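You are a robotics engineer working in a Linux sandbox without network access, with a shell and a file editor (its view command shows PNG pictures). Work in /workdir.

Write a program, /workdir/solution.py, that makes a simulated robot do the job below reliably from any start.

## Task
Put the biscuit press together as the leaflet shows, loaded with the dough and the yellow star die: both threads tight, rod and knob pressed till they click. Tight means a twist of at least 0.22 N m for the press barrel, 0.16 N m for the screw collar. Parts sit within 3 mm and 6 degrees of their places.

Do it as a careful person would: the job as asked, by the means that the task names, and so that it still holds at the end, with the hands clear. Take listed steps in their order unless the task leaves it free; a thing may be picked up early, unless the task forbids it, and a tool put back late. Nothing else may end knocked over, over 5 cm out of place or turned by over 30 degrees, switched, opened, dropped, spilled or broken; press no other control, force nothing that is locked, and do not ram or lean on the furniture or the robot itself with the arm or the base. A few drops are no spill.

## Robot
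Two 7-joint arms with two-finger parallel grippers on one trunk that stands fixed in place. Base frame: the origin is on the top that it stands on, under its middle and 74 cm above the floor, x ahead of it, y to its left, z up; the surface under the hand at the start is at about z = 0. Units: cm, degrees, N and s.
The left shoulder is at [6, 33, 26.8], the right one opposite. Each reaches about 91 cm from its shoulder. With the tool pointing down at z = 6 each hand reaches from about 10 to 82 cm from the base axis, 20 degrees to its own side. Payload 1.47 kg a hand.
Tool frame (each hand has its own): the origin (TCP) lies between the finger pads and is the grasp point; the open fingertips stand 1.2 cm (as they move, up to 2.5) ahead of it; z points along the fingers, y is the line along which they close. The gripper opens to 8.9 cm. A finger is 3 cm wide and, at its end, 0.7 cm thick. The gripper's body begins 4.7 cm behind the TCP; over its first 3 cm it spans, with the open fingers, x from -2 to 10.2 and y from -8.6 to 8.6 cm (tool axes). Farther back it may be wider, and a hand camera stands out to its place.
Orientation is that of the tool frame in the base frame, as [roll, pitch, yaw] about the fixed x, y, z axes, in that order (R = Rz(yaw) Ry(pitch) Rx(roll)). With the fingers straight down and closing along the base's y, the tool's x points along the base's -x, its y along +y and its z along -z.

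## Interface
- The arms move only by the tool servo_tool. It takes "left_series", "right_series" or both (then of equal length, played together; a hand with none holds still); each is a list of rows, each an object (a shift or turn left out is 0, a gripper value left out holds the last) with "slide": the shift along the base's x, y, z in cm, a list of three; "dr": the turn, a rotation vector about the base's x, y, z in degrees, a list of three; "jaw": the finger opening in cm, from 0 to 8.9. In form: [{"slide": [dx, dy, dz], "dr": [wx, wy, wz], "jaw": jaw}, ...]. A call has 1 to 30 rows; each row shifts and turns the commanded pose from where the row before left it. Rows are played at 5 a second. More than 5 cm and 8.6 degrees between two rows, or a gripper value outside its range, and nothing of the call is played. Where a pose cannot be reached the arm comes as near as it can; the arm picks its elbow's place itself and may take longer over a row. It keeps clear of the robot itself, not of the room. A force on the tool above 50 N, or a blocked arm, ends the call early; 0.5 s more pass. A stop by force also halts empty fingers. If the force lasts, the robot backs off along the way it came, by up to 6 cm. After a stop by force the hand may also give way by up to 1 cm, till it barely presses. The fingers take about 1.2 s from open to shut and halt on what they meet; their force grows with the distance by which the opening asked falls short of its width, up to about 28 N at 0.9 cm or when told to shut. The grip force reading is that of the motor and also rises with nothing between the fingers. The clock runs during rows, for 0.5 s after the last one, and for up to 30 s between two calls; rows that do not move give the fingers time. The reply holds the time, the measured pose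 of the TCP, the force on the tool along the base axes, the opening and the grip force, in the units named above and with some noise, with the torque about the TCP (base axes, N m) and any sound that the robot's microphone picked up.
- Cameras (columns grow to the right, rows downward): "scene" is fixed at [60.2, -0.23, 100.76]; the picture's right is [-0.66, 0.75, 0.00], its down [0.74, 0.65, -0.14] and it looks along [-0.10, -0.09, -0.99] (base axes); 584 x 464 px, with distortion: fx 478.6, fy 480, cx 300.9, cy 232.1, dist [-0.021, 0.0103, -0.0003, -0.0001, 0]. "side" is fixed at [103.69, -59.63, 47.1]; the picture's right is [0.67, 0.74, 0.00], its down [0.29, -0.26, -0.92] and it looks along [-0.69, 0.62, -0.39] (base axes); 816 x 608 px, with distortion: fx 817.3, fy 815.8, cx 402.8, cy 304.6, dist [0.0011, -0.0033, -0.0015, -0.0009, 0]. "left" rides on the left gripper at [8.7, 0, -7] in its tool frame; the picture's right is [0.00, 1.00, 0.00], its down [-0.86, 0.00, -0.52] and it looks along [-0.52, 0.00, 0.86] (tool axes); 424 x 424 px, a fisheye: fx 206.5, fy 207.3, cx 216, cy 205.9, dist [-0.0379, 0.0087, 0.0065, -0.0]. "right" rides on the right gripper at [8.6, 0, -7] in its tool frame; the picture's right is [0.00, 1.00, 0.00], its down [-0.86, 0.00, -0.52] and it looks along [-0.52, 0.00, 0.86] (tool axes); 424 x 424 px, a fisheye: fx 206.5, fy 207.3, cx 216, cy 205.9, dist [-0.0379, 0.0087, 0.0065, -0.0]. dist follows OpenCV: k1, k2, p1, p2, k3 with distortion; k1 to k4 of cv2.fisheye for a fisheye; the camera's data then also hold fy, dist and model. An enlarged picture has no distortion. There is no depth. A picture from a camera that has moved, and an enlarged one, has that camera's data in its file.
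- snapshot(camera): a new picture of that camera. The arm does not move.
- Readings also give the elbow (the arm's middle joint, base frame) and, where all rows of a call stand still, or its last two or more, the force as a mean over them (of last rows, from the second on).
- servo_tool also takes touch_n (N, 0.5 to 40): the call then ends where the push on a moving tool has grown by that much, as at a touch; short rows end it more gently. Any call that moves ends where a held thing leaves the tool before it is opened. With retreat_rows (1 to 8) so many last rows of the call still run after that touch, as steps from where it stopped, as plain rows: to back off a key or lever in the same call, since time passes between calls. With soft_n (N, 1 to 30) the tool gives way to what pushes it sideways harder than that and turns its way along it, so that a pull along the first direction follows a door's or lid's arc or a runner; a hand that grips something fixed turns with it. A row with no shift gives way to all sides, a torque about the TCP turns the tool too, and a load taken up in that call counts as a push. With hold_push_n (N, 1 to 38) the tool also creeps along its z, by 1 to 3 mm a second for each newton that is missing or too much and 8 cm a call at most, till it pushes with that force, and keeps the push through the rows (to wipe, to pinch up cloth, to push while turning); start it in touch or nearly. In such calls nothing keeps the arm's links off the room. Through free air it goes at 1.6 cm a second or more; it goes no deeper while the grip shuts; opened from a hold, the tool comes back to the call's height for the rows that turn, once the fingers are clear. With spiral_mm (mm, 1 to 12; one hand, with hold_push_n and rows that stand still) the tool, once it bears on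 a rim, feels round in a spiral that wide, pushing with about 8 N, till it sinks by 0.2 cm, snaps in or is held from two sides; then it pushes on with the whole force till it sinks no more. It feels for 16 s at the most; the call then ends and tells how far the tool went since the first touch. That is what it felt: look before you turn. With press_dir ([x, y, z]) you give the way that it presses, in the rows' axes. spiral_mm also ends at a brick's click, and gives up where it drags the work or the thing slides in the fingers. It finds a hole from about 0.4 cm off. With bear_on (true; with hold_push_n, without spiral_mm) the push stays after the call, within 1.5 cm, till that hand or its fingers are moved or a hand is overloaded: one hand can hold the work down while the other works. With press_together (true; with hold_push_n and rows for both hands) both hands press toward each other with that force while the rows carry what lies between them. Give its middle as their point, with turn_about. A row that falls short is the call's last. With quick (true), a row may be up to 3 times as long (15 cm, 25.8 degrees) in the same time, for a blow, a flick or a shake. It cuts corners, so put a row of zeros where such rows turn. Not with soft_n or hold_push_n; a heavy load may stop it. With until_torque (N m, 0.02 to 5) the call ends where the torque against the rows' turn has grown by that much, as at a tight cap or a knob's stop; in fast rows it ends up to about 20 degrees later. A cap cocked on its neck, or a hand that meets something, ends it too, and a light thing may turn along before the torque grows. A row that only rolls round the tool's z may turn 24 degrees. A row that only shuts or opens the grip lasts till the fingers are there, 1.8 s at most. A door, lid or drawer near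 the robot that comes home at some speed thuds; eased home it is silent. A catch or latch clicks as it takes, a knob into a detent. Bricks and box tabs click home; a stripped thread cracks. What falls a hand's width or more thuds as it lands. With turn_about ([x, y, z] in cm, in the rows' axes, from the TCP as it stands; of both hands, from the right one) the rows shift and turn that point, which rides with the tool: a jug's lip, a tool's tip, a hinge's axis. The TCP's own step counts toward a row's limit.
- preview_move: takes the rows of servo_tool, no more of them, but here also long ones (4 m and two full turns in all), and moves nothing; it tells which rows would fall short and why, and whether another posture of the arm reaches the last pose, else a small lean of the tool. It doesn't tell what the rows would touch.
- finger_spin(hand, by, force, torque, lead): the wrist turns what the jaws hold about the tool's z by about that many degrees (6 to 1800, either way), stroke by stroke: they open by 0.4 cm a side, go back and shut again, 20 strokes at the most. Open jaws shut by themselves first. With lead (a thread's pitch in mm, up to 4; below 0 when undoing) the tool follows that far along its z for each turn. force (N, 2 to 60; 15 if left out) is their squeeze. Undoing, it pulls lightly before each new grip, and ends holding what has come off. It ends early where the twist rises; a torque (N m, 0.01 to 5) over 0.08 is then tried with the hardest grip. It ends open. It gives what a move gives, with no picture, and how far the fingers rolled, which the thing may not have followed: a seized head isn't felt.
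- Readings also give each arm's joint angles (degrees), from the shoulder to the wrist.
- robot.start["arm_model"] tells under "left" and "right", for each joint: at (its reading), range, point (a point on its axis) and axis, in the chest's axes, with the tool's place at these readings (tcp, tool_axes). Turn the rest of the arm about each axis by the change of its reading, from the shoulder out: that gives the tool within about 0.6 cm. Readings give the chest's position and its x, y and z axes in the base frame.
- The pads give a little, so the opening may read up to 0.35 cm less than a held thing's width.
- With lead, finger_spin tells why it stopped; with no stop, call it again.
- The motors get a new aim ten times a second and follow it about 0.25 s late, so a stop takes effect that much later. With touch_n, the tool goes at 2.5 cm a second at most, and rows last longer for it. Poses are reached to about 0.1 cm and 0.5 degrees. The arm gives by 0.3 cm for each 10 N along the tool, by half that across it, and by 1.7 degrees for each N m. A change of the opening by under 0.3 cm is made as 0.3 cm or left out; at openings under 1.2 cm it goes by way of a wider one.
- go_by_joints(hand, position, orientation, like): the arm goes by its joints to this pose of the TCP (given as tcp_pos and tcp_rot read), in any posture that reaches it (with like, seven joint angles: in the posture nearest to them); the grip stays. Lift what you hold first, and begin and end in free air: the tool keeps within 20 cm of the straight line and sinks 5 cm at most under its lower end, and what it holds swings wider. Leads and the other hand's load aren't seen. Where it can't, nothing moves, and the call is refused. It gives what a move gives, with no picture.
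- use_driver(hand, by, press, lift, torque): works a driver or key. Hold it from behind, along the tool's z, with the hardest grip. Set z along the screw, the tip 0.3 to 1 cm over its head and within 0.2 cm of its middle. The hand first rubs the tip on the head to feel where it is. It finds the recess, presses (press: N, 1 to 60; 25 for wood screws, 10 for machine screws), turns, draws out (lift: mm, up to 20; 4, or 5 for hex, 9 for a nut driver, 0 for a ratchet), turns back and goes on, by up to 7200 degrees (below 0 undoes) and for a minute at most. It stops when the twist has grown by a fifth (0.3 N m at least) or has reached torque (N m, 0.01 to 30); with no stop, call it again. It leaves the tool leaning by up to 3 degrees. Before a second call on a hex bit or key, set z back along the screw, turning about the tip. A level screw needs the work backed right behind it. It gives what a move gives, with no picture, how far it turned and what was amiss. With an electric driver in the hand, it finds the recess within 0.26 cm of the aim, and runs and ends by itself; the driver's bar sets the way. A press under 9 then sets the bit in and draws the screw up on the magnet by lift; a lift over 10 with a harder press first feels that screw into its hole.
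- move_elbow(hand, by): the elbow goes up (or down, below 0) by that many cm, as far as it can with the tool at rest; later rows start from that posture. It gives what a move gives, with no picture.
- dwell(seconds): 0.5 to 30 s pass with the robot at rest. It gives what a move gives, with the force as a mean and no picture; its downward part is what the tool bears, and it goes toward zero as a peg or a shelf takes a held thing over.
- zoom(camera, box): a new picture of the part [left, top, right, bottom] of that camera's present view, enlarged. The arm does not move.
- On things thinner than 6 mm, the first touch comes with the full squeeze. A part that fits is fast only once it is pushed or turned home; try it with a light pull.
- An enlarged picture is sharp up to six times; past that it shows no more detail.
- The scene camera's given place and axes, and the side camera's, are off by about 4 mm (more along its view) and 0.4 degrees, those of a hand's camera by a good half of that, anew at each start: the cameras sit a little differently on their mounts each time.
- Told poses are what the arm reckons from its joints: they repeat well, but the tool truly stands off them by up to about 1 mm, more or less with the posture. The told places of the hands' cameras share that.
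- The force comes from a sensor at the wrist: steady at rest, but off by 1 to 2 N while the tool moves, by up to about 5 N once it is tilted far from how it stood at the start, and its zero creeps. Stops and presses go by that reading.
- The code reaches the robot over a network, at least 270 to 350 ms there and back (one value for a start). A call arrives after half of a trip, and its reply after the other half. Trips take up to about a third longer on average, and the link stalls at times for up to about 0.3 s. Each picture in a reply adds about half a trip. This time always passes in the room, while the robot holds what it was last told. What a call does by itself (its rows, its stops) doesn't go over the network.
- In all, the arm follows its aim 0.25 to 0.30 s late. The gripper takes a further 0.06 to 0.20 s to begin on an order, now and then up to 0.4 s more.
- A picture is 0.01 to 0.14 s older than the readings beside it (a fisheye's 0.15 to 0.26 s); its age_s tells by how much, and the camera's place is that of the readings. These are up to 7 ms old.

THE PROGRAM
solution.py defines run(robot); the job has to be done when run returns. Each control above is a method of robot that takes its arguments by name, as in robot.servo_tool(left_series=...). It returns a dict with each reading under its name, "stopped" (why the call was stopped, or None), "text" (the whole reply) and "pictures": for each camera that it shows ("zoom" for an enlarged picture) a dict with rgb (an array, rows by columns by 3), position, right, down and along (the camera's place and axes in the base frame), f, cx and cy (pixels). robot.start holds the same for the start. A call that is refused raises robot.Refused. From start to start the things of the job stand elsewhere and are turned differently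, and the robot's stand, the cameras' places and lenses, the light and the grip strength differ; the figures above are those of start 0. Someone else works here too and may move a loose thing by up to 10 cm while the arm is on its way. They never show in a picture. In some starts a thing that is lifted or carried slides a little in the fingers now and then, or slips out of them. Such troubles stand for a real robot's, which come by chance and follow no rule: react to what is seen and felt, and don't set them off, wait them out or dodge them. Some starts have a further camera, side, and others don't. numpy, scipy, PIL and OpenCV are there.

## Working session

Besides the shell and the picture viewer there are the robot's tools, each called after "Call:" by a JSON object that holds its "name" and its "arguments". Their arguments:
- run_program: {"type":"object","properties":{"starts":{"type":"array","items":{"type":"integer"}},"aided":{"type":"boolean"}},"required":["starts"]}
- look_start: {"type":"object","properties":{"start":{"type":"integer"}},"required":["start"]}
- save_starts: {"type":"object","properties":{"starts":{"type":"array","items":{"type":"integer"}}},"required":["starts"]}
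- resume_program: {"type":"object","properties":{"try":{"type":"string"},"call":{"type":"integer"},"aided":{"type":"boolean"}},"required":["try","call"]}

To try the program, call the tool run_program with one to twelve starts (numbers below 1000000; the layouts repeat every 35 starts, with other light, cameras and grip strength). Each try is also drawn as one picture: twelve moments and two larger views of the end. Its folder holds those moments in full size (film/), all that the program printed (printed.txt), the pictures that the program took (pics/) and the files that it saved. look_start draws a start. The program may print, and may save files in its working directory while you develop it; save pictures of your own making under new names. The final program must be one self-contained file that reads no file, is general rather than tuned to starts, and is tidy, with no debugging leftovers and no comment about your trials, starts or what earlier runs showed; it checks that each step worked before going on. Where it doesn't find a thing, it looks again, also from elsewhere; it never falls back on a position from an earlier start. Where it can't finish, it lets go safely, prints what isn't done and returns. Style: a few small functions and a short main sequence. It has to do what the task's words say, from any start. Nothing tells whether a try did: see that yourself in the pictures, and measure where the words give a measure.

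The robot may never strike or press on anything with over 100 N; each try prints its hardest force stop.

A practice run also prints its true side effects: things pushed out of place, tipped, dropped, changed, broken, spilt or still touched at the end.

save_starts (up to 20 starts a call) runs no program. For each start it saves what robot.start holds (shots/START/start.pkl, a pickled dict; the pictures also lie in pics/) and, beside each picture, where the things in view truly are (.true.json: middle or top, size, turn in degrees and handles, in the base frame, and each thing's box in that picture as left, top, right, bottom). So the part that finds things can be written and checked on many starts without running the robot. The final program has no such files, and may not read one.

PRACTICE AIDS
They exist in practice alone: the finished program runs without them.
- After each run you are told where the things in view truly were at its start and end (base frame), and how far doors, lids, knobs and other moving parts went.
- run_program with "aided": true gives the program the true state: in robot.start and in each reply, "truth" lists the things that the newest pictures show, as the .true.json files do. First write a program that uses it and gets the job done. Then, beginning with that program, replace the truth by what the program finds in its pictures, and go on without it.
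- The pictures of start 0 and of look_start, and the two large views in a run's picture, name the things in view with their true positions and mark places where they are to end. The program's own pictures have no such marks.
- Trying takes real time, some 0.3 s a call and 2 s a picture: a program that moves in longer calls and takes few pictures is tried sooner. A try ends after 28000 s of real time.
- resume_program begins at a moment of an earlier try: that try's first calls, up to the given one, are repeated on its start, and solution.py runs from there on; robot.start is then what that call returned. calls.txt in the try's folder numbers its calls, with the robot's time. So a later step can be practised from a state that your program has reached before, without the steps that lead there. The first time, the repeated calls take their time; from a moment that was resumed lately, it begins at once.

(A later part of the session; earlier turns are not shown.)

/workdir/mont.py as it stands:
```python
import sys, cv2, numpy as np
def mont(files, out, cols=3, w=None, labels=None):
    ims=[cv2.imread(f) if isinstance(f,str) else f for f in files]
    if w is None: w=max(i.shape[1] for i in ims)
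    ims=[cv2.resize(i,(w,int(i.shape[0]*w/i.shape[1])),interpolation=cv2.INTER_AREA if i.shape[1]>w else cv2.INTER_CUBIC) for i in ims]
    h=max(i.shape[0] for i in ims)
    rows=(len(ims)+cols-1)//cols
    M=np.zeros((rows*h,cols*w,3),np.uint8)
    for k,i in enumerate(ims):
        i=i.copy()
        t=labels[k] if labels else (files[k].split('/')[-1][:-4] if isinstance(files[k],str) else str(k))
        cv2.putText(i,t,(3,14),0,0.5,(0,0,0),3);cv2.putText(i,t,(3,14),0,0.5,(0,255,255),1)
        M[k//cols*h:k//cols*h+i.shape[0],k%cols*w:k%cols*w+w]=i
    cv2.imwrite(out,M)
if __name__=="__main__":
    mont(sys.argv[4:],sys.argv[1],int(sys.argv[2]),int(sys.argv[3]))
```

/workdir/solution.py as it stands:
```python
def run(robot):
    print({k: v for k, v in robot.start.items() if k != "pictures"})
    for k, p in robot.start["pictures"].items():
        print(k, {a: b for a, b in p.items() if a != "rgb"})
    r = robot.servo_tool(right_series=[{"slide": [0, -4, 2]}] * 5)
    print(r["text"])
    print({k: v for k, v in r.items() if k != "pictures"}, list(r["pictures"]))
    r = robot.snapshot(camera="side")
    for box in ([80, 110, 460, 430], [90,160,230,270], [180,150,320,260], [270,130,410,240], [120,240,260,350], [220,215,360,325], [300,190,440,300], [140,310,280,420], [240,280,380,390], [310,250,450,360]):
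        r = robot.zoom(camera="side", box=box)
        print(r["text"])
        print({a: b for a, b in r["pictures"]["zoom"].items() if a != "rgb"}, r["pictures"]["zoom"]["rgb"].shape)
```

View /workdir/v/a.png

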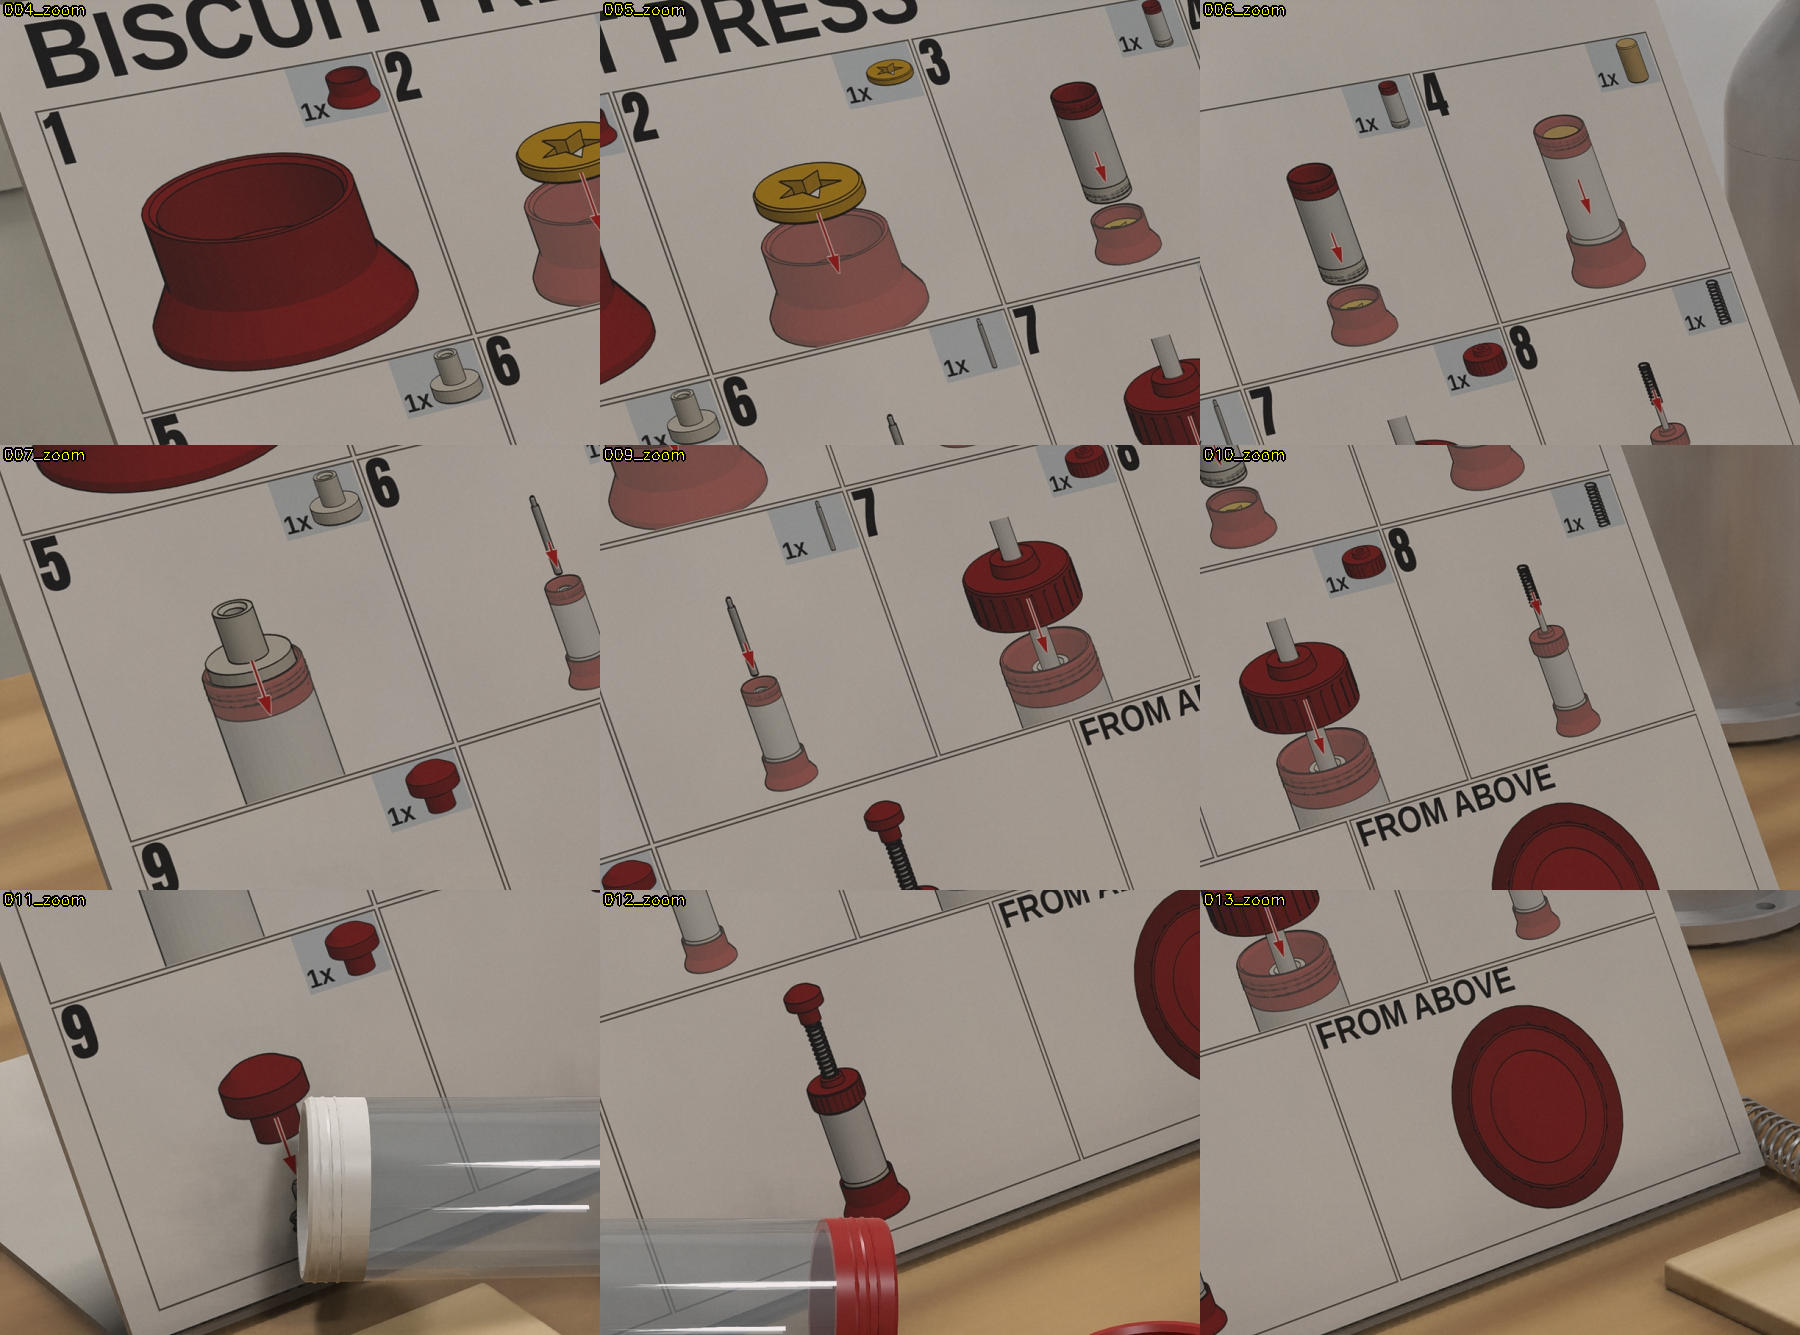

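```bash
cd /workdir; python3 mont.py v/a.png 4 490 $(for i in 0 1 2 3 4 5 6 7 8 9 10 11; do echo shots/$i/pics/000_scene.png; done); python3 mont.py v/b.png 4 490 $(for i in 12 13 14 15 16 17 18 19; do echo shots/$i/pics/000_scene.png; done)
python3 - <<'EOF'
import json,pickle,glob
T={}
for s in range(20):
    d={}
    for f in glob.glob(f'shots/{s}/pics/*.true.json'):
        for t in json.load(open(f))['things']: d[t['name']]=t
    T[s]=d
names=sorted({n for d in T.values() for n in d})
for n in names:
    print(n)
    print('  '+'\n  '.join(' | '.join(f"{s}: {T[s][n]['centre']} {T[s][n]['size'] if s==0 or T[s][n]['size']!=T[0].get(n,{}).get('size') else ''} y{T[s][n]['yaw']:.0f} t{T[s][n]['tilt']}" for s in range(a,a+4) if n in T[s]) for a in range(0,20,4)))
EOF
```

```text
biscuit press leaflet
  0: [20.0, -6.0, 13.3] [42.0, 19.3, 26.5] y90 t0 | 1: [18.7, 5.4, 13.3]  y89 t0 | 2: [19.1, -4.9, 13.3]  y88 t0 | 3: [19.6, -3.5, 13.3]  y90 t0
  4: [18.8, -4.4, 13.3]  y94 t0 | 5: [19.4, 0.0, 13.3]  y93 t0 | 6: [19.2, -2.1, 13.3]  y90 t0 | 7: [18.4, -4.9, 13.3]  y92 t0
  8: [20.5, 2.7, 13.3]  y90 t0 | 9: [20.6, -5.1, 13.3]  y92 t0 | 10: [21.1, -6.7, 13.3]  y89 t0 | 11: [19.3, -3.3, 13.3]  y90 t0
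  12: [21.2, -0.6, 13.3]  y90 t0 | 13: [20.1, -1.0, 13.3]  y89 t0 | 14: [19.6, -1.4, 13.3]  y89 t0 | 15: [20.5, -1.2, 13.3]  y90 t0
  16: [20.2, 0.6, 13.3]  y91 t0 | 17: [19.9, -2.3, 13.3]  y92 t0 | 18: [19.7, 3.8, 13.3]  y90 t0 | 19: [18.8, -1.8, 13.3]  y92 t0
chilled dough log
  0: [42.6, -36.5, 4.1] [4.1, 4.1, 6.2] y41 t0 | 1: [43.3, -15.7, 4.1]  y35 t0 | 2: [52.7, -13.6, 4.1]  y-82 t0 | 3: [39.1, -18.6, 4.1]  y155 t0
  4: [38.3, -9.3, 2.0]  y169 t90 | 5: [40.1, -26.2, 4.1]  y73 t0 | 6: [45.4, -29.5, 4.1]  y-128 t0 | 7: [46.1, -28.8, 4.1]  y92 t0
  8: [36.4, -9.8, 4.1]  y-87 t0 | 9: [36.3, -12.7, 2.0]  y-161 t90 | 10: [38.4, -30.3, 4.1]  y-31 t0 | 11: [35.0, -23.7, 4.1]  y-51 t0
  12: [45.4, -14.9, 4.1]  y-41 t0 | 13: [39.2, -21.9, 4.1]  y146 t0 | 14: [49.6, -14.2, 4.1]  y-79 t0 | 15: [40.5, -13.6, 4.1]  y5 t0
  16: [39.4, -13.6, 4.1]  y-17 t0 | 17: [36.1, -34.6, 4.1]  y1 t0 | 18: [43.9, -15.5, 4.1]  y-84 t0 | 19: [36.6, -15.6, 4.1]  y166 t0
die board
  0: [46.0, -28.0, 1.0] [19.0, 25.0, 2.0] y90 t0 | 1: [49.0, -22.2, 1.0]  y97 t0 | 2: [50.7, -23.1, 1.0]  y92 t0 | 3: [45.8, -26.9, 1.0]  y75 t0
  4: [45.2, -25.0, 1.0]  y81 t0 | 5: [45.9, -28.3, 1.0]  y95 t0 | 6: [47.3, -21.9, 1.0]  y75 t0 | 7: [49.3, -20.2, 1.0]  y79 t0
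  8: [45.8, -18.7, 1.0]  y87 t0 | 9: [47.6, -26.1, 1.0]  y103 t0 | 10: [48.8, -35.6, 1.0]  y81 t0 | 11: [44.7, -33.9, 1.0]  y84 t0
  12: [46.7, -23.5, 1.0]  y82 t0 | 13: [45.0, -22.0, 1.0]  y96 t0 | 14: [49.1, -23.2, 1.0]  y94 t0 | 15: [48.4, -23.1, 1.0]  y89 t0
  16: [46.2, -21.5, 1.0]  y103 t0 | 17: [46.0, -35.4, 1.0]  y89 t0 | 18: [45.4, -23.0, 1.0]  y93 t0 | 19: [44.4, -23.4, 1.0]  y94 t0
flower die
  0: [54.5, -22.0, 2.4] [5.0, 5.0, 0.7] y90 t0 | 1: [56.7, -15.2, 2.4]  y97 t0 | 2: [58.9, -16.7, 2.4]  y92 t0 | 3: [55.6, -23.4, 2.4]  y75 t0
  4: [54.6, -20.4, 2.4]  y81 t0 | 5: [53.9, -21.5, 2.4]  y95 t0 | 6: [57.0, -18.2, 2.4]  y75 t0 | 7: [58.8, -15.9, 2.4]  y79 t0
  8: [54.6, -13.2, 2.4]  y87 t0 | 9: [54.5, -18.3, 2.4]  y103 t0 | 10: [58.2, -31.0, 2.4]  y81 t0 | 11: [53.8, -28.9, 2.4]  y84 t0
  12: [56.0, -18.8, 2.4]  y82 t0 | 13: [52.9, -15.2, 2.4]  y96 t0 | 14: [57.2, -16.7, 2.4]  y94 t0 | 15: [57.0, -17.3, 2.4]  y89 t0
  16: [53.1, -13.7, 2.4]  y103 t0 | 17: [54.6, -29.6, 2.4]  y89 t0 | 18: [53.6, -16.6, 2.4]  y93 t0 | 19: [52.5, -16.8, 2.4]  y94 t0
heart die
  0: [54.5, -34.0, 2.4] [5.0, 5.0, 0.7] y90 t0 | 1: [58.2, -27.1, 2.4]  y97 t0 | 2: [59.4, -28.7, 2.4]  y92 t0 | 3: [52.4, -35.0, 2.4]  y75 t0
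  4: [52.7, -32.3, 2.4]  y81 t0 | 5: [54.9, -33.5, 2.4]  y95 t0 | 6: [54.0, -29.8, 2.4]  y75 t0 | 7: [56.6, -27.7, 2.4]  y79 t0
  8: [54.0, -25.1, 2.4]  y87 t0 | 9: [57.2, -30.0, 2.4]  y103 t0 | 10: [56.3, -42.9, 2.4]  y81 t0 | 11: [52.5, -40.8, 2.4]  y84 t0
  12: [54.2, -30.6, 2.4]  y82 t0 | 13: [54.0, -27.1, 2.4]  y96 t0 | 14: [58.0, -28.6, 2.4]  y94 t0 | 15: [56.7, -29.3, 2.4]  y89 t0
  16: [55.8, -25.4, 2.4]  y103 t0 | 17: [54.4, -41.6, 2.4]  y89 t0 | 18: [54.2, -28.5, 2.4]  y93 t0 | 19: [53.3, -28.8, 2.4]  y94 t0
long spring
  0: [29.6, 16.0, 1.0] [2.0, 1.9, 5.6] y-99 t90 | 1: [34.5, 33.7, 1.0]  y-173 t90 | 2: [54.1, 20.3, 3.8]  y-159 t0 | 3: [54.8, 23.9, 3.8]  y55 t0
  4: [58.3, 9.9, 1.0]  y3 t90 | 5: [35.0, 12.5, 3.8]  y76 t0 | 6: [39.2, 21.0, 3.8]  y-49 t0 | 7: [39.7, 12.8, 3.8]  y-2 t0
  8: [36.1, 17.8, 3.8]  y-77 t0 | 9: [38.6, 14.8, 3.8]  y122 t0 | 10: [36.6, 8.6, 3.8]  y37 t0 | 11: [42.8, 12.6, 3.8]  y-85 t0
  12: [54.7, 22.3, 3.8]  y-119 t0 | 13: [32.8, 28.9, 2.8]  y128 t0 | 14: [37.2, 33.1, 1.0]  y0 t90 | 15: [33.7, 15.6, 3.8]  y148 t0
  16: [37.0, 12.9, 3.8]  y-63 t0 | 17: [41.5, 4.0, 3.8]  y-142 t0 | 18: [56.0, 11.9, 3.8]  y156 t0 | 19: [37.1, 34.0, 1.0]  y2 t90
palm knob
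  0: [43.2, 27.8, 1.6] [4.0, 4.0, 3.2] y94 t0 | 1: [52.7, 33.3, 1.6]  y96 t0 | 2: [48.3, 26.6, 2.6]  y-104 t0 | 3: [47.2, 29.7, 2.6]  y-46 t0
  4: [46.7, 30.2, 2.6]  y136 t0 | 5: [45.9, 27.7, 1.6]  y166 t0 | 6: [47.0, 36.2, 1.6]  y-93 t180 | 7: [42.3, 32.3, 1.6]  y-22 t0
  8: [50.1, 39.7, 1.6]  y9 t0 | 9: [60.9, 23.7, 1.6]  y176 t0 | 10: [48.4, 23.7, 1.6]  y-14 t0 | 11: [56.7, 23.3, 1.6]  y5 t0
  12: [46.2, 26.6, 2.6]  y-97 t0 | 13: [60.0, 27.0, 1.6]  y51 t0 | 14: [48.6, 27.4, 2.6]  y149 t0 | 15: [46.4, 35.0, 1.6]  y-168 t0
  16: [57.2, 26.2, 2.6]  y-85 t0 | 17: [48.0, 25.0, 1.6]  y-56 t0 | 18: [57.3, 38.0, 1.6]  y-83 t180 | 19: [48.9, 32.2, 1.6]  y171 t0
piston
  0: [53.7, 6.7, 2.8] [4.3, 4.3, 3.6] y-23 t0 | 1: [34.7, 10.4, 2.4]  y125 t21 | 2: [38.2, 9.4, 2.4]  y-151 t20 | 3: [36.4, 20.9, 2.8]  y-23 t0
  4: [58.7, 18.4, 2.8]  y-4 t0 | 5: [55.1, 9.5, 2.8]  y9 t0 | 6: [35.1, 14.6, 2.8]  y37 t0 | 7: [59.7, 12.9, 2.5]  y-120 t24
  8: [56.1, 17.1, 2.8]  y0 t0 | 9: [54.8, 8.3, 2.8]  y-153 t0 | 10: [51.5, 10.4, 2.8]  y-125 t0 | 11: [35.1, 0.2, 2.4]  y-170 t22
  12: [59.4, 10.7, 2.4]  y170 t23 | 13: [56.6, 17.6, 2.8]  y36 t0 | 14: [51.9, 16.3, 2.8]  y69 t0 | 15: [36.6, 31.8, 2.4]  y-53 t22
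  16: [60.3, 15.0, 2.5]  y-168 t26 | 17: [59.9, 4.3, 2.4]  y-93 t21 | 18: [37.7, 10.2, 2.4]  y51 t22 | 19: [59.8, 20.9, 2.4]  y163 t23
plunger board
  0: [46.0, 16.0, 1.7] [19.0, 25.0, 3.4] y90 t0 | 1: [44.4, 22.0, 1.7]  y94 t0 | 2: [44.7, 20.2, 1.7]  y88 t0 | 3: [45.0, 21.1, 1.7]  y92 t0
  4: [46.5, 22.9, 1.7]  y90 t0 | 5: [46.0, 16.5, 1.7]  y95 t0 | 6: [46.0, 21.0, 1.7]  y90 t0 | 7: [46.0, 21.0, 1.7]  y90 t0
  8: [46.0, 26.0, 1.7]  y90 t0 | 9: [46.4, 15.7, 1.7]  y88 t0 | 10: [46.0, 11.0, 1.7]  y90 t0 | 11: [46.0, 11.0, 1.7]  y90 t0
  12: [45.8, 20.9, 1.7]  y91 t0 | 13: [46.7, 21.2, 1.7]  y93 t0 | 14: [45.2, 19.4, 1.7]  y87 t0 | 15: [46.0, 21.0, 1.7]  y90 t0
  16: [46.5, 20.4, 1.7]  y92 t0 | 17: [46.0, 11.0, 1.7]  y90 t0 | 18: [46.0, 21.0, 1.7]  y90 t0 | 19: [46.0, 21.0, 1.7]  y90 t0
plunger rod
  0: [38.0, 21.0, 6.3] [1.0, 1.0, 10.5] y90 t0 | 1: [36.1, 26.4, 6.3]  y94 t0 | 2: [36.9, 25.4, 6.3]  y88 t0 | 3: [36.8, 25.8, 6.3]  y92 t0
  4: [38.6, 27.9, 6.3]  y90 t0 | 5: [37.7, 20.8, 6.3]  y95 t0 | 6: [38.0, 26.0, 6.3]  y90 t0 | 7: [38.0, 26.0, 6.3]  y90 t0
  8: [38.0, 31.0, 6.3]  y90 t0 | 9: [38.6, 21.0, 6.3]  y88 t0 | 10: [38.0, 16.0, 6.3]  y90 t0 | 11: [38.0, 16.0, 6.3]  y90 t0
  12: [37.7, 25.7, 6.3]  y91 t0 | 13: [38.5, 25.8, 6.3]  y93 t0 | 14: [37.5, 24.8, 6.3]  y87 t0 | 15: [38.0, 26.0, 6.3]  y90 t0
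  16: [38.3, 25.1, 6.3]  y92 t0 | 17: [38.0, 16.0, 6.3]  y90 t0 | 18: [38.0, 26.0, 6.3]  y90 t0 | 19: [38.0, 26.0, 6.3]  y90 t0
press barrel
  0: [32.8, -17.4, 3.2] [5.0, 5.0, 10.5] y138 t98 | 1: [48.5, -30.4, 3.5]  y175 t90 | 2: [41.1, -21.9, 3.5]  y-42 t90 | 3: [47.4, -19.9, 3.5]  y-178 t90
  4: [47.5, -18.1, 3.5]  y159 t90 | 5: [42.7, -35.1, 3.5]  y84 t90 | 6: [50.6, -13.6, 3.5]  y-167 t90 | 7: [39.5, -22.1, 3.5]  y-58 t90
  8: [42.5, -26.3, 3.5]  y141 t90 | 9: [39.9, -28.4, 3.5]  y-160 t90 | 10: [40.9, -41.9, 3.5]  y161 t90 | 11: [38.3, -42.6, 3.5]  y66 t90
  12: [28.9, -24.9, 2.8]  y113 t86 | 13: [41.7, -31.4, 3.5]  y62 t90 | 14: [38.0, -19.4, 3.5]  y-11 t90 | 15: [36.5, -27.5, 3.5]  y25 t90
  16: [40.9, -25.4, 3.5]  y159 t90 | 17: [35.2, -40.8, 3.5]  y37 t90 | 18: [36.3, -29.3, 3.5]  y37 t90 | 19: [34.9, -31.5, 3.5]  y57 t90
press foot ring
  0: [44.5, -10.5, 1.7] [7.2, 7.2, 3.4] y113 t0 | 1: [47.7, -0.2, 1.7]  y116 t0 | 2: [43.1, -1.8, 1.7]  y110 t0 | 3: [46.7, -5.2, 1.7]  y82 t0
  4: [45.1, -1.7, 1.7]  y108 t0 | 5: [46.7, -4.3, 1.7]  y65 t0 | 6: [44.2, 1.0, 1.7]  y66 t0 | 7: [43.9, 2.0, 1.7]  y77 t0
  8: [43.5, 2.7, 1.7]  y56 t0 | 9: [43.0, -5.5, 1.7]  y89 t0 | 10: [42.3, -11.0, 1.7]  y86 t0 | 11: [44.5, -8.1, 1.7]  y106 t0
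  12: [43.8, 1.1, 1.7]  y99 t0 | 13: [48.1, 1.1, 1.7]  y76 t0 | 14: [43.2, -1.1, 1.7]  y68 t0 | 15: [42.2, -1.3, 1.7]  y62 t0
  16: [42.7, -1.4, 1.7]  y104 t0 | 17: [41.9, -11.6, 1.7]  y84 t0 | 18: [47.5, -5.2, 1.7]  y81 t0 | 19: [44.3, -0.5, 1.7]  y81 t0
screw collar
  0: [46.8, 18.5, 2.3] [5.8, 5.7, 2.5] y-82 t0 | 1: [52.4, 15.4, 2.3]  y-100 t0 | 2: [42.3, 18.7, 2.3]  y-165 t0 | 3: [45.4, 19.6, 2.3]  y16 t0
  4: [47.2, 15.3, 2.3]  y-93 t0 | 5: [43.7, 18.3, 2.3]  y-30 t0 | 6: [46.1, 17.9, 2.3]  y-134 t0 | 7: [46.0, 20.8, 2.3]  y110 t0
  8: [59.3, 26.7, 2.1]  y180 t18 | 9: [51.0, 15.7, 2.3]  y5 t0 | 10: [43.8, 11.4, 2.3]  y-80 t0 | 11: [45.0, 2.4, 2.3]  y-122 t0
  12: [43.9, 15.7, 2.3]  y156 t0 | 13: [47.1, 14.5, 2.3]  y-132 t0 | 14: [42.7, 16.4, 2.3]  y97 t0 | 15: [50.3, 18.0, 2.3]  y-104 t0
  16: [46.8, 22.1, 2.3]  y31 t0 | 17: [45.2, 10.2, 2.3]  y-103 t0 | 18: [54.3, 23.2, 2.3]  y-143 t0 | 19: [36.8, 10.8, 2.1]  y77 t19
star die
  0: [50.5, -28.0, 2.4] [5.0, 5.0, 0.7] y90 t0 | 1: [53.5, -21.6, 2.4]  y97 t0 | 2: [55.2, -22.9, 2.4]  y92 t0 | 3: [50.2, -28.1, 2.4]  y75 t0
  4: [49.7, -25.7, 2.4]  y81 t0 | 5: [50.4, -27.8, 2.4]  y95 t0 | 6: [51.6, -23.0, 2.4]  y75 t0 | 7: [53.8, -21.1, 2.4]  y79 t0
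  8: [50.3, -19.0, 2.4]  y87 t0 | 9: [52.0, -25.1, 2.4]  y103 t0 | 10: [53.3, -36.3, 2.4]  y81 t0 | 11: [49.2, -34.4, 2.4]  y84 t0
  12: [51.1, -24.1, 2.4]  y82 t0 | 13: [49.5, -21.5, 2.4]  y96 t0 | 14: [53.6, -22.9, 2.4]  y94 t0 | 15: [52.9, -23.2, 2.4]  y89 t0
  16: [50.5, -20.5, 2.4]  y103 t0 | 17: [50.5, -35.5, 2.4]  y89 t0 | 18: [49.9, -22.7, 2.4]  y93 t0 | 19: [48.9, -23.1, 2.4]  y94 t0
```

View /workdir/v/a.png

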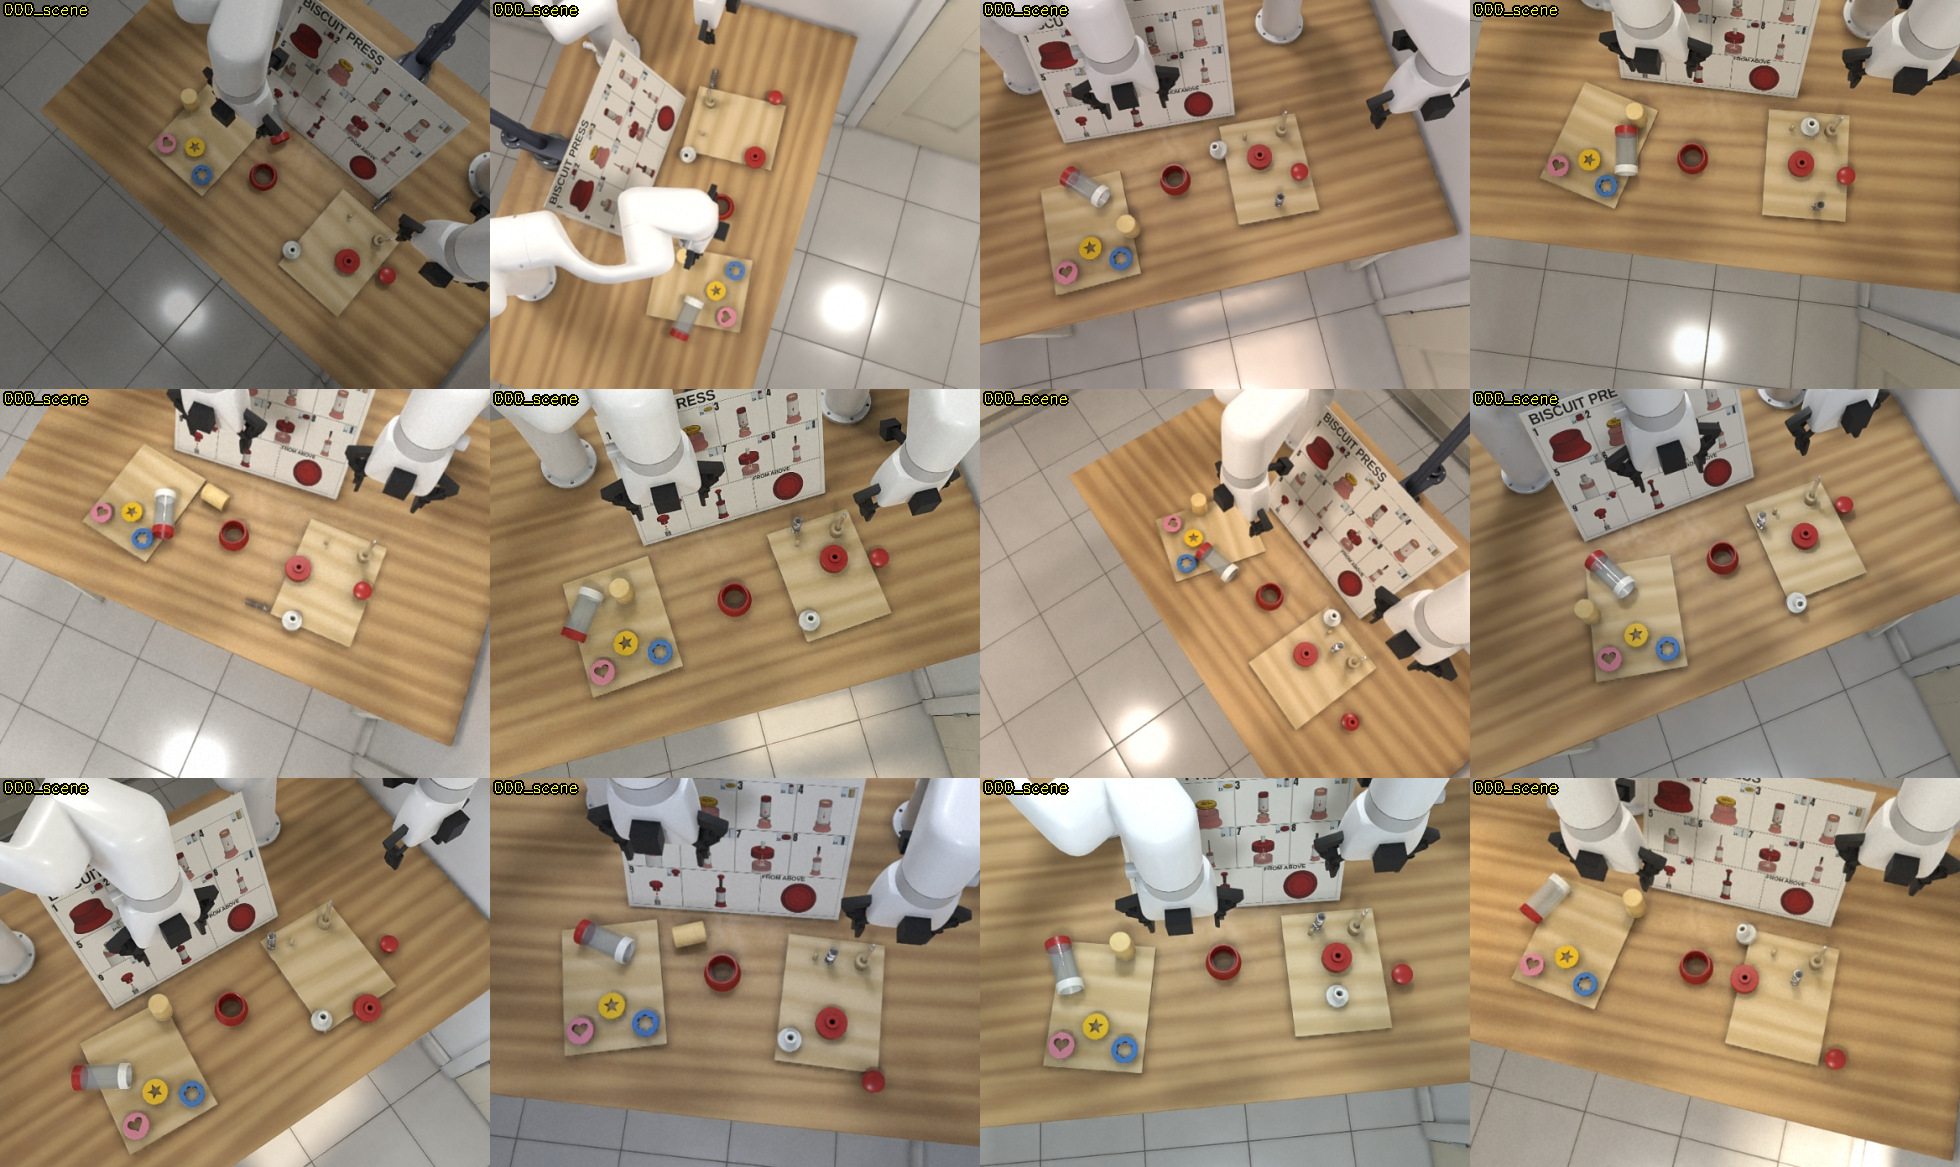

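```bash
cd /workdir
cat > base0.py <<'EOF'
import numpy as np, cv2, pickle
from scipy.spatial.transform import Rotation as Rot
def unit(v):
    v=np.asarray(v,float); return v/np.linalg.norm(v)
def project(cam,P):
    P=np.asarray(P,float); d=P-cam["position"]
    x,y,z=d@cam["right"],d@cam["down"],d@cam["along"]
    k=cam.get("dist")
    if cam.get("model")=="fisheye":
        r=np.hypot(x,y)+1e-12; t=np.arctan2(r,z)
        s=t*(1+k[0]*t**2+k[1]*t**4+k[2]*t**6+k[3]*t**8)/r
        u,v=x*s,y*s
    else:
        u,v=x/z,y/z
        if k is not None:
            r2=u*u+v*v; g=1+k[0]*r2+k[1]*r2**2+k[4]*r2**3
            u,v=u*g+2*k[2]*u*v+k[3]*(r2+2*u*u), v*g+k[2]*(r2+2*v*v)+2*k[3]*u*v
    return np.stack([cam["f"]*u+cam["cx"],cam.get("fy",cam["f"])*v+cam["cy"]],-1)
class Bot:
    def __init__(s,robot):
        s.r=robot; s.last=robot.start; s.cams=dict(robot.start["pictures"])
    def call(s,name,**k):
        r=getattr(s.r,name)(**k)
        if "left_tcp_pos" in r: s.last=r
        for c,p in r.get("pictures",{}).items():
            if c!="zoom": s.cams[c]=p
        return r
    def pose(s,h):
        return np.array(s.last[h+"_tcp_pos"]),Rot.from_euler("xyz",s.last[h+"_tcp_rot"],degrees=True).as_matrix()
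    def move(s,h,p=None,R=None,jaw=None,step=4.5,ang=8.0,extra=0,**k):
        p0,R0=s.pose(h); p=p0 if p is None else np.array(p,float); R=R0 if R is None else R
        w=np.degrees(Rot.from_matrix(R@R0.T).as_rotvec())
        n=int(max(1,np.ceil(np.linalg.norm(p-p0)/step),np.ceil(np.linalg.norm(w)/ang)))
        row={"slide":list((p-p0)/n),"dr":list(w/n)}
        if jaw is not None: row["jaw"]=jaw
        rows=[row]*n+[{}]*extra
        for i in range(0,len(rows),30):
            r=s.call("servo_tool",**{h+"_series":rows[i:i+30]},**k)
            if r["stopped"]: break
        return r
    def zoom(s,c,P,times=6):
        cam=s.call("snapshot",camera=c)["pictures"][c] if c in("left","right") else s.cams[c]
        u=project(cam,P); H,W=cam["rgb"].shape[:2]
        w,h=W/times/2,H/times/2
        u=np.clip(u,[w,h],[W-w,H-h])
        return s.call("zoom",camera=c,box=[float(u[0]-w),float(u[1]-h),float(u[0]+w),float(u[1]+h)])
def down(yaw=0,tilt=0):
    """camera on the robot's side at yaw 0; tilt>0 leans the hand toward its camera side"""
    return Rot.from_euler("z",yaw,degrees=True).as_matrix()@Rot.from_euler("y",-tilt,degrees=True).as_matrix()@np.diag([-1.,1,-1])
def truth(r): return {t["name"]:t for t in r["truth"]}
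def brief(r,h):
    print(" ",r["time"],h,r[h+"_tcp_pos"],r[h+"_tcp_rot"],"F",r[h+"_ft_force"],"M",r[h+"_moment"],"op",r[h+"_opening"],r[h+"_grip_force"],"stop",r["stopped"],
      "|".join(l for l in r["text"].split("\n") if not l.startswith(("left_","right_","chest","time:")) and "joints allow" not in l))
EOF
cat base0.py > solution.py; cat >> solution.py <<'EOF'
def run(robot):
    b=Bot(robot); T=truth(robot.start)
    b.move("right",[42,-38,38])
    for n in ["press foot ring","star die","chilled dough log","piston","long spring","press barrel","plunger rod","screw collar","palm knob"]:
        b.zoom("side",T[n]["centre"],4.5 if n=="plunger rod" else 6)
    # gripper seen from the side camera
    S=b.cams["side"]; yaw=np.degrees(np.arctan2(S["along"][1],S["along"][0]))-180
    P=np.array([55,-18,27.])
    b.move("right",P,down(yaw))
    for j in (8.9,5.0,2.0,0.0):
        r=b.move("right",jaw=j,extra=8); brief(r,"right")
        b.zoom("side",P+[0,0,3],2.5)
    r=b.move("right",P,down(yaw+90),jaw=8.9,extra=8); brief(r,"right")
    b.zoom("side",P+[0,0,5],2.)
    r=b.move("right",jaw=0,extra=8); brief(r,"right")
    b.zoom("side",P+[0,0,5],2.)
    b.call("snapshot",camera="side")
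    b.call("snapshot",camera="right")
    r=b.move("right",[48,-10.5,9],down(0),jaw=8.9); brief(r,"right")
    r=b.zoom("right",T["press foot ring"]["centre"],3); print(r["text"], {k:v for k,v in r["pictures"]["zoom"].items() if k!="rgb"})
EOF
```

```text
(no output)
```

Call:
{"name": "run_program", "arguments": {"starts": [0], "aided": true}}

```text
start 0: the program ran to its end; ended at 39 s after 28 calls; force stops 0; side effects: none; picture: runs/003_start0/film.png
truly, at the start (base frame, cm): press foot ring middle [44.5, -10.5, 1.7], turned 113.0 degrees; star die middle [50.5, -28.0, 2.4], turned 90.0 degrees; chilled dough log middle [42.6, -36.5, 4.1], turned 41.0 degrees; piston middle [53.7, 6.7, 2.8], turned -23.0 degrees; long spring middle [29.6, 16.0, 1.0], turned -99.0 degrees; press barrel middle [32.8, -17.4, 3.2], turned 138.0 degrees; plunger rod middle [38.0, 21.0, 6.3], turned 90.0 degrees; screw collar middle [46.8, 18.5, 2.3], turned -82.0 degrees; palm knob middle [43.2, 27.8, 1.6], turned 94.0 degrees; flower die middle [54.5, -22.0, 2.4], turned 90.0 degrees; die board middle [46.0, -28.0, 1.0], turned 90.0 degrees; plunger board middle [46.0, 16.0, 1.7], turned 90.0 degrees; biscuit press leaflet middle [20.0, -6.0, 13.3], turned 90.0 degrees; heart die middle [54.5, -34.0, 2.4], turned 90.0 degrees
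truly, at the end (base frame, cm): press foot ring middle [52.8, -6.9, 1.7], turned 109.0 degrees; star die middle [50.8, -28.0, 2.4], turned 90.0 degrees; chilled dough log middle [42.8, -36.5, 4.1], turned 40.0 degrees; piston middle [53.7, 6.7, 2.8], turned -23.0 degrees; long spring middle [29.6, 16.1, 1.0], turned -99.0 degrees; press barrel middle [34.9, -17.1, 3.3], turned 117.0 degrees; plunger rod middle [38.0, 21.0, 6.3], turned 90.0 degrees; screw collar middle [46.8, 18.5, 2.3], turned -82.0 degrees; palm knob middle [43.2, 27.8, 1.6], turned 94.0 degrees; flower die middle [54.8, -22.0, 2.4], turned 90.0 degrees; die board middle [46.3, -28.0, 1.0], turned 90.0 degrees; biscuit press leaflet middle [22.2, -6.7, 13.3], turned 96.0 degrees; heart die middle [54.7, -34.0, 2.4], turned 90.0 degrees; plunger board middle [46.0, 16.0, 1.7], turned 90.0 degrees
  11.3 right [55.07, -18.0, 26.96] [-179.7, -0.2, 138.0] F [0.0, 0.0, 0.0] M [0.0, 0.0, 0.0] op 8.88 0.0 stop None 
  15.1 right [55.07, -17.99, 26.96] [-179.7, -0.2, 138.0] F [0.1, 0.0, 0.0] M [0.0, 0.01, 0.0] op 5.0 0.1 stop None 
  18.7 right [55.07, -17.99, 26.95] [-179.7, -0.2, 138.0] F [-0.1, 0.1, 0.1] M [-0.01, -0.01, -0.01] op 2.0 0.1 stop None 
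  22.3 right [55.07, -17.99, 26.95] [-179.7, -0.2, 138.0] F [0.0, 0.1, 0.1] M [-0.01, 0.0, 0.0] op 0.0 22.2 stop None 
  29.4 right [54.95, -17.98, 26.98] [179.9, 0.2, -131.9] F [-0.1, -0.4, 0.0] M [0.05, -0.01, 0.0] op 8.88 0.2 stop None the right upper arm leant on something, up to 14 N
  33.9 right [54.95, -17.97, 26.96] [179.9, 0.2, -131.9] F [0.0, -0.2, 0.1] M [0.03, -0.01, 0.0] op 0.0 18.5 stop None 
  37.8 right [48.01, -10.49, 8.97] [-179.9, 0.2, 179.9] F [0.4, 0.0, 0.2] M [0.0, 0.03, 0.02] op 8.88 0.1 stop None 
2.52 times; it has an f, cx and cy of its own {'position': array([ 39.43, -10.47,  15.98]), 'right': array([-9.e-04,  1.e+00,  3.e-04]), 'down': array([8.541e-01, 6.000e-04, 5.201e-01]), 'along': array([ 5.201e-01,  7.000e-04, -8.541e-01]), 'f': 521.4, 'cx': 213.0, 'cy': 343.2, 'age_s': 0.2}
```

View /workdir/runs/003_start0/film.png

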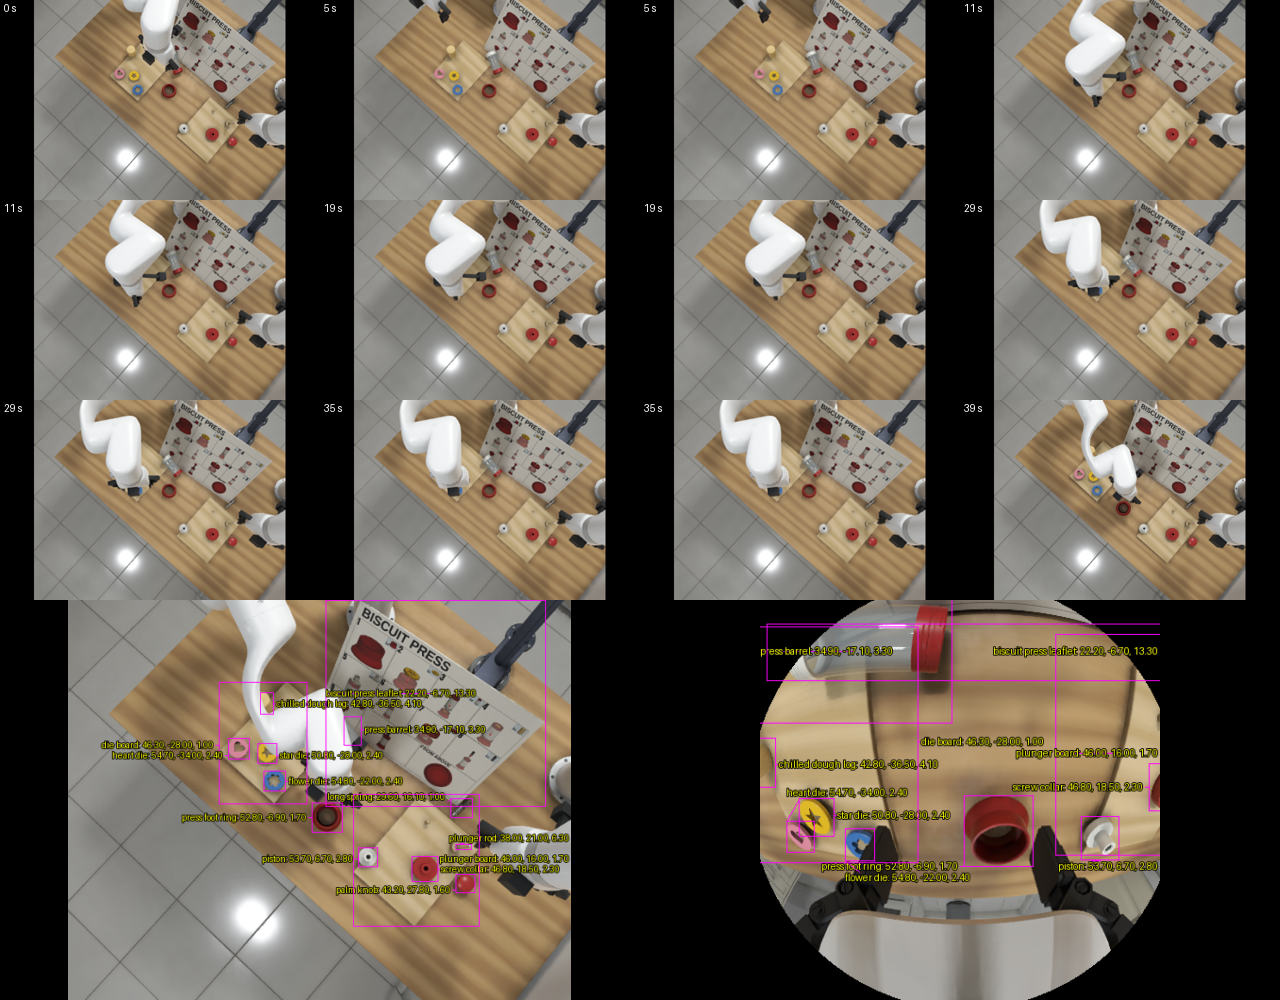

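```bash
cd /workdir; ls runs/003_start0/pics/*.png | xargs -n1 basename | tr '\n' ' '; python3 mont.py v/a.png 3 640 $(ls runs/003_start0/pics/*zoom.png | head -9);  python3 mont.py v/b.png 3 640 $(ls runs/003_start0/pics/*zoom.png | tail -n +10) runs/003_start0/pics/0[12]*_side.png
```

```text
000_left.png 000_right.png 000_scene.png 000_side.png 002_zoom.png 003_zoom.png 004_zoom.png 005_zoom.png 006_zoom.png 007_zoom.png 008_zoom.png 010_zoom.png 011_zoom.png 015_zoom.png 017_zoom.png 020_zoom.png 022_zoom.png 025_zoom.png 027_zoom.png 028_side.png 030_right.png 032_right.png 033_zoom.png 
```

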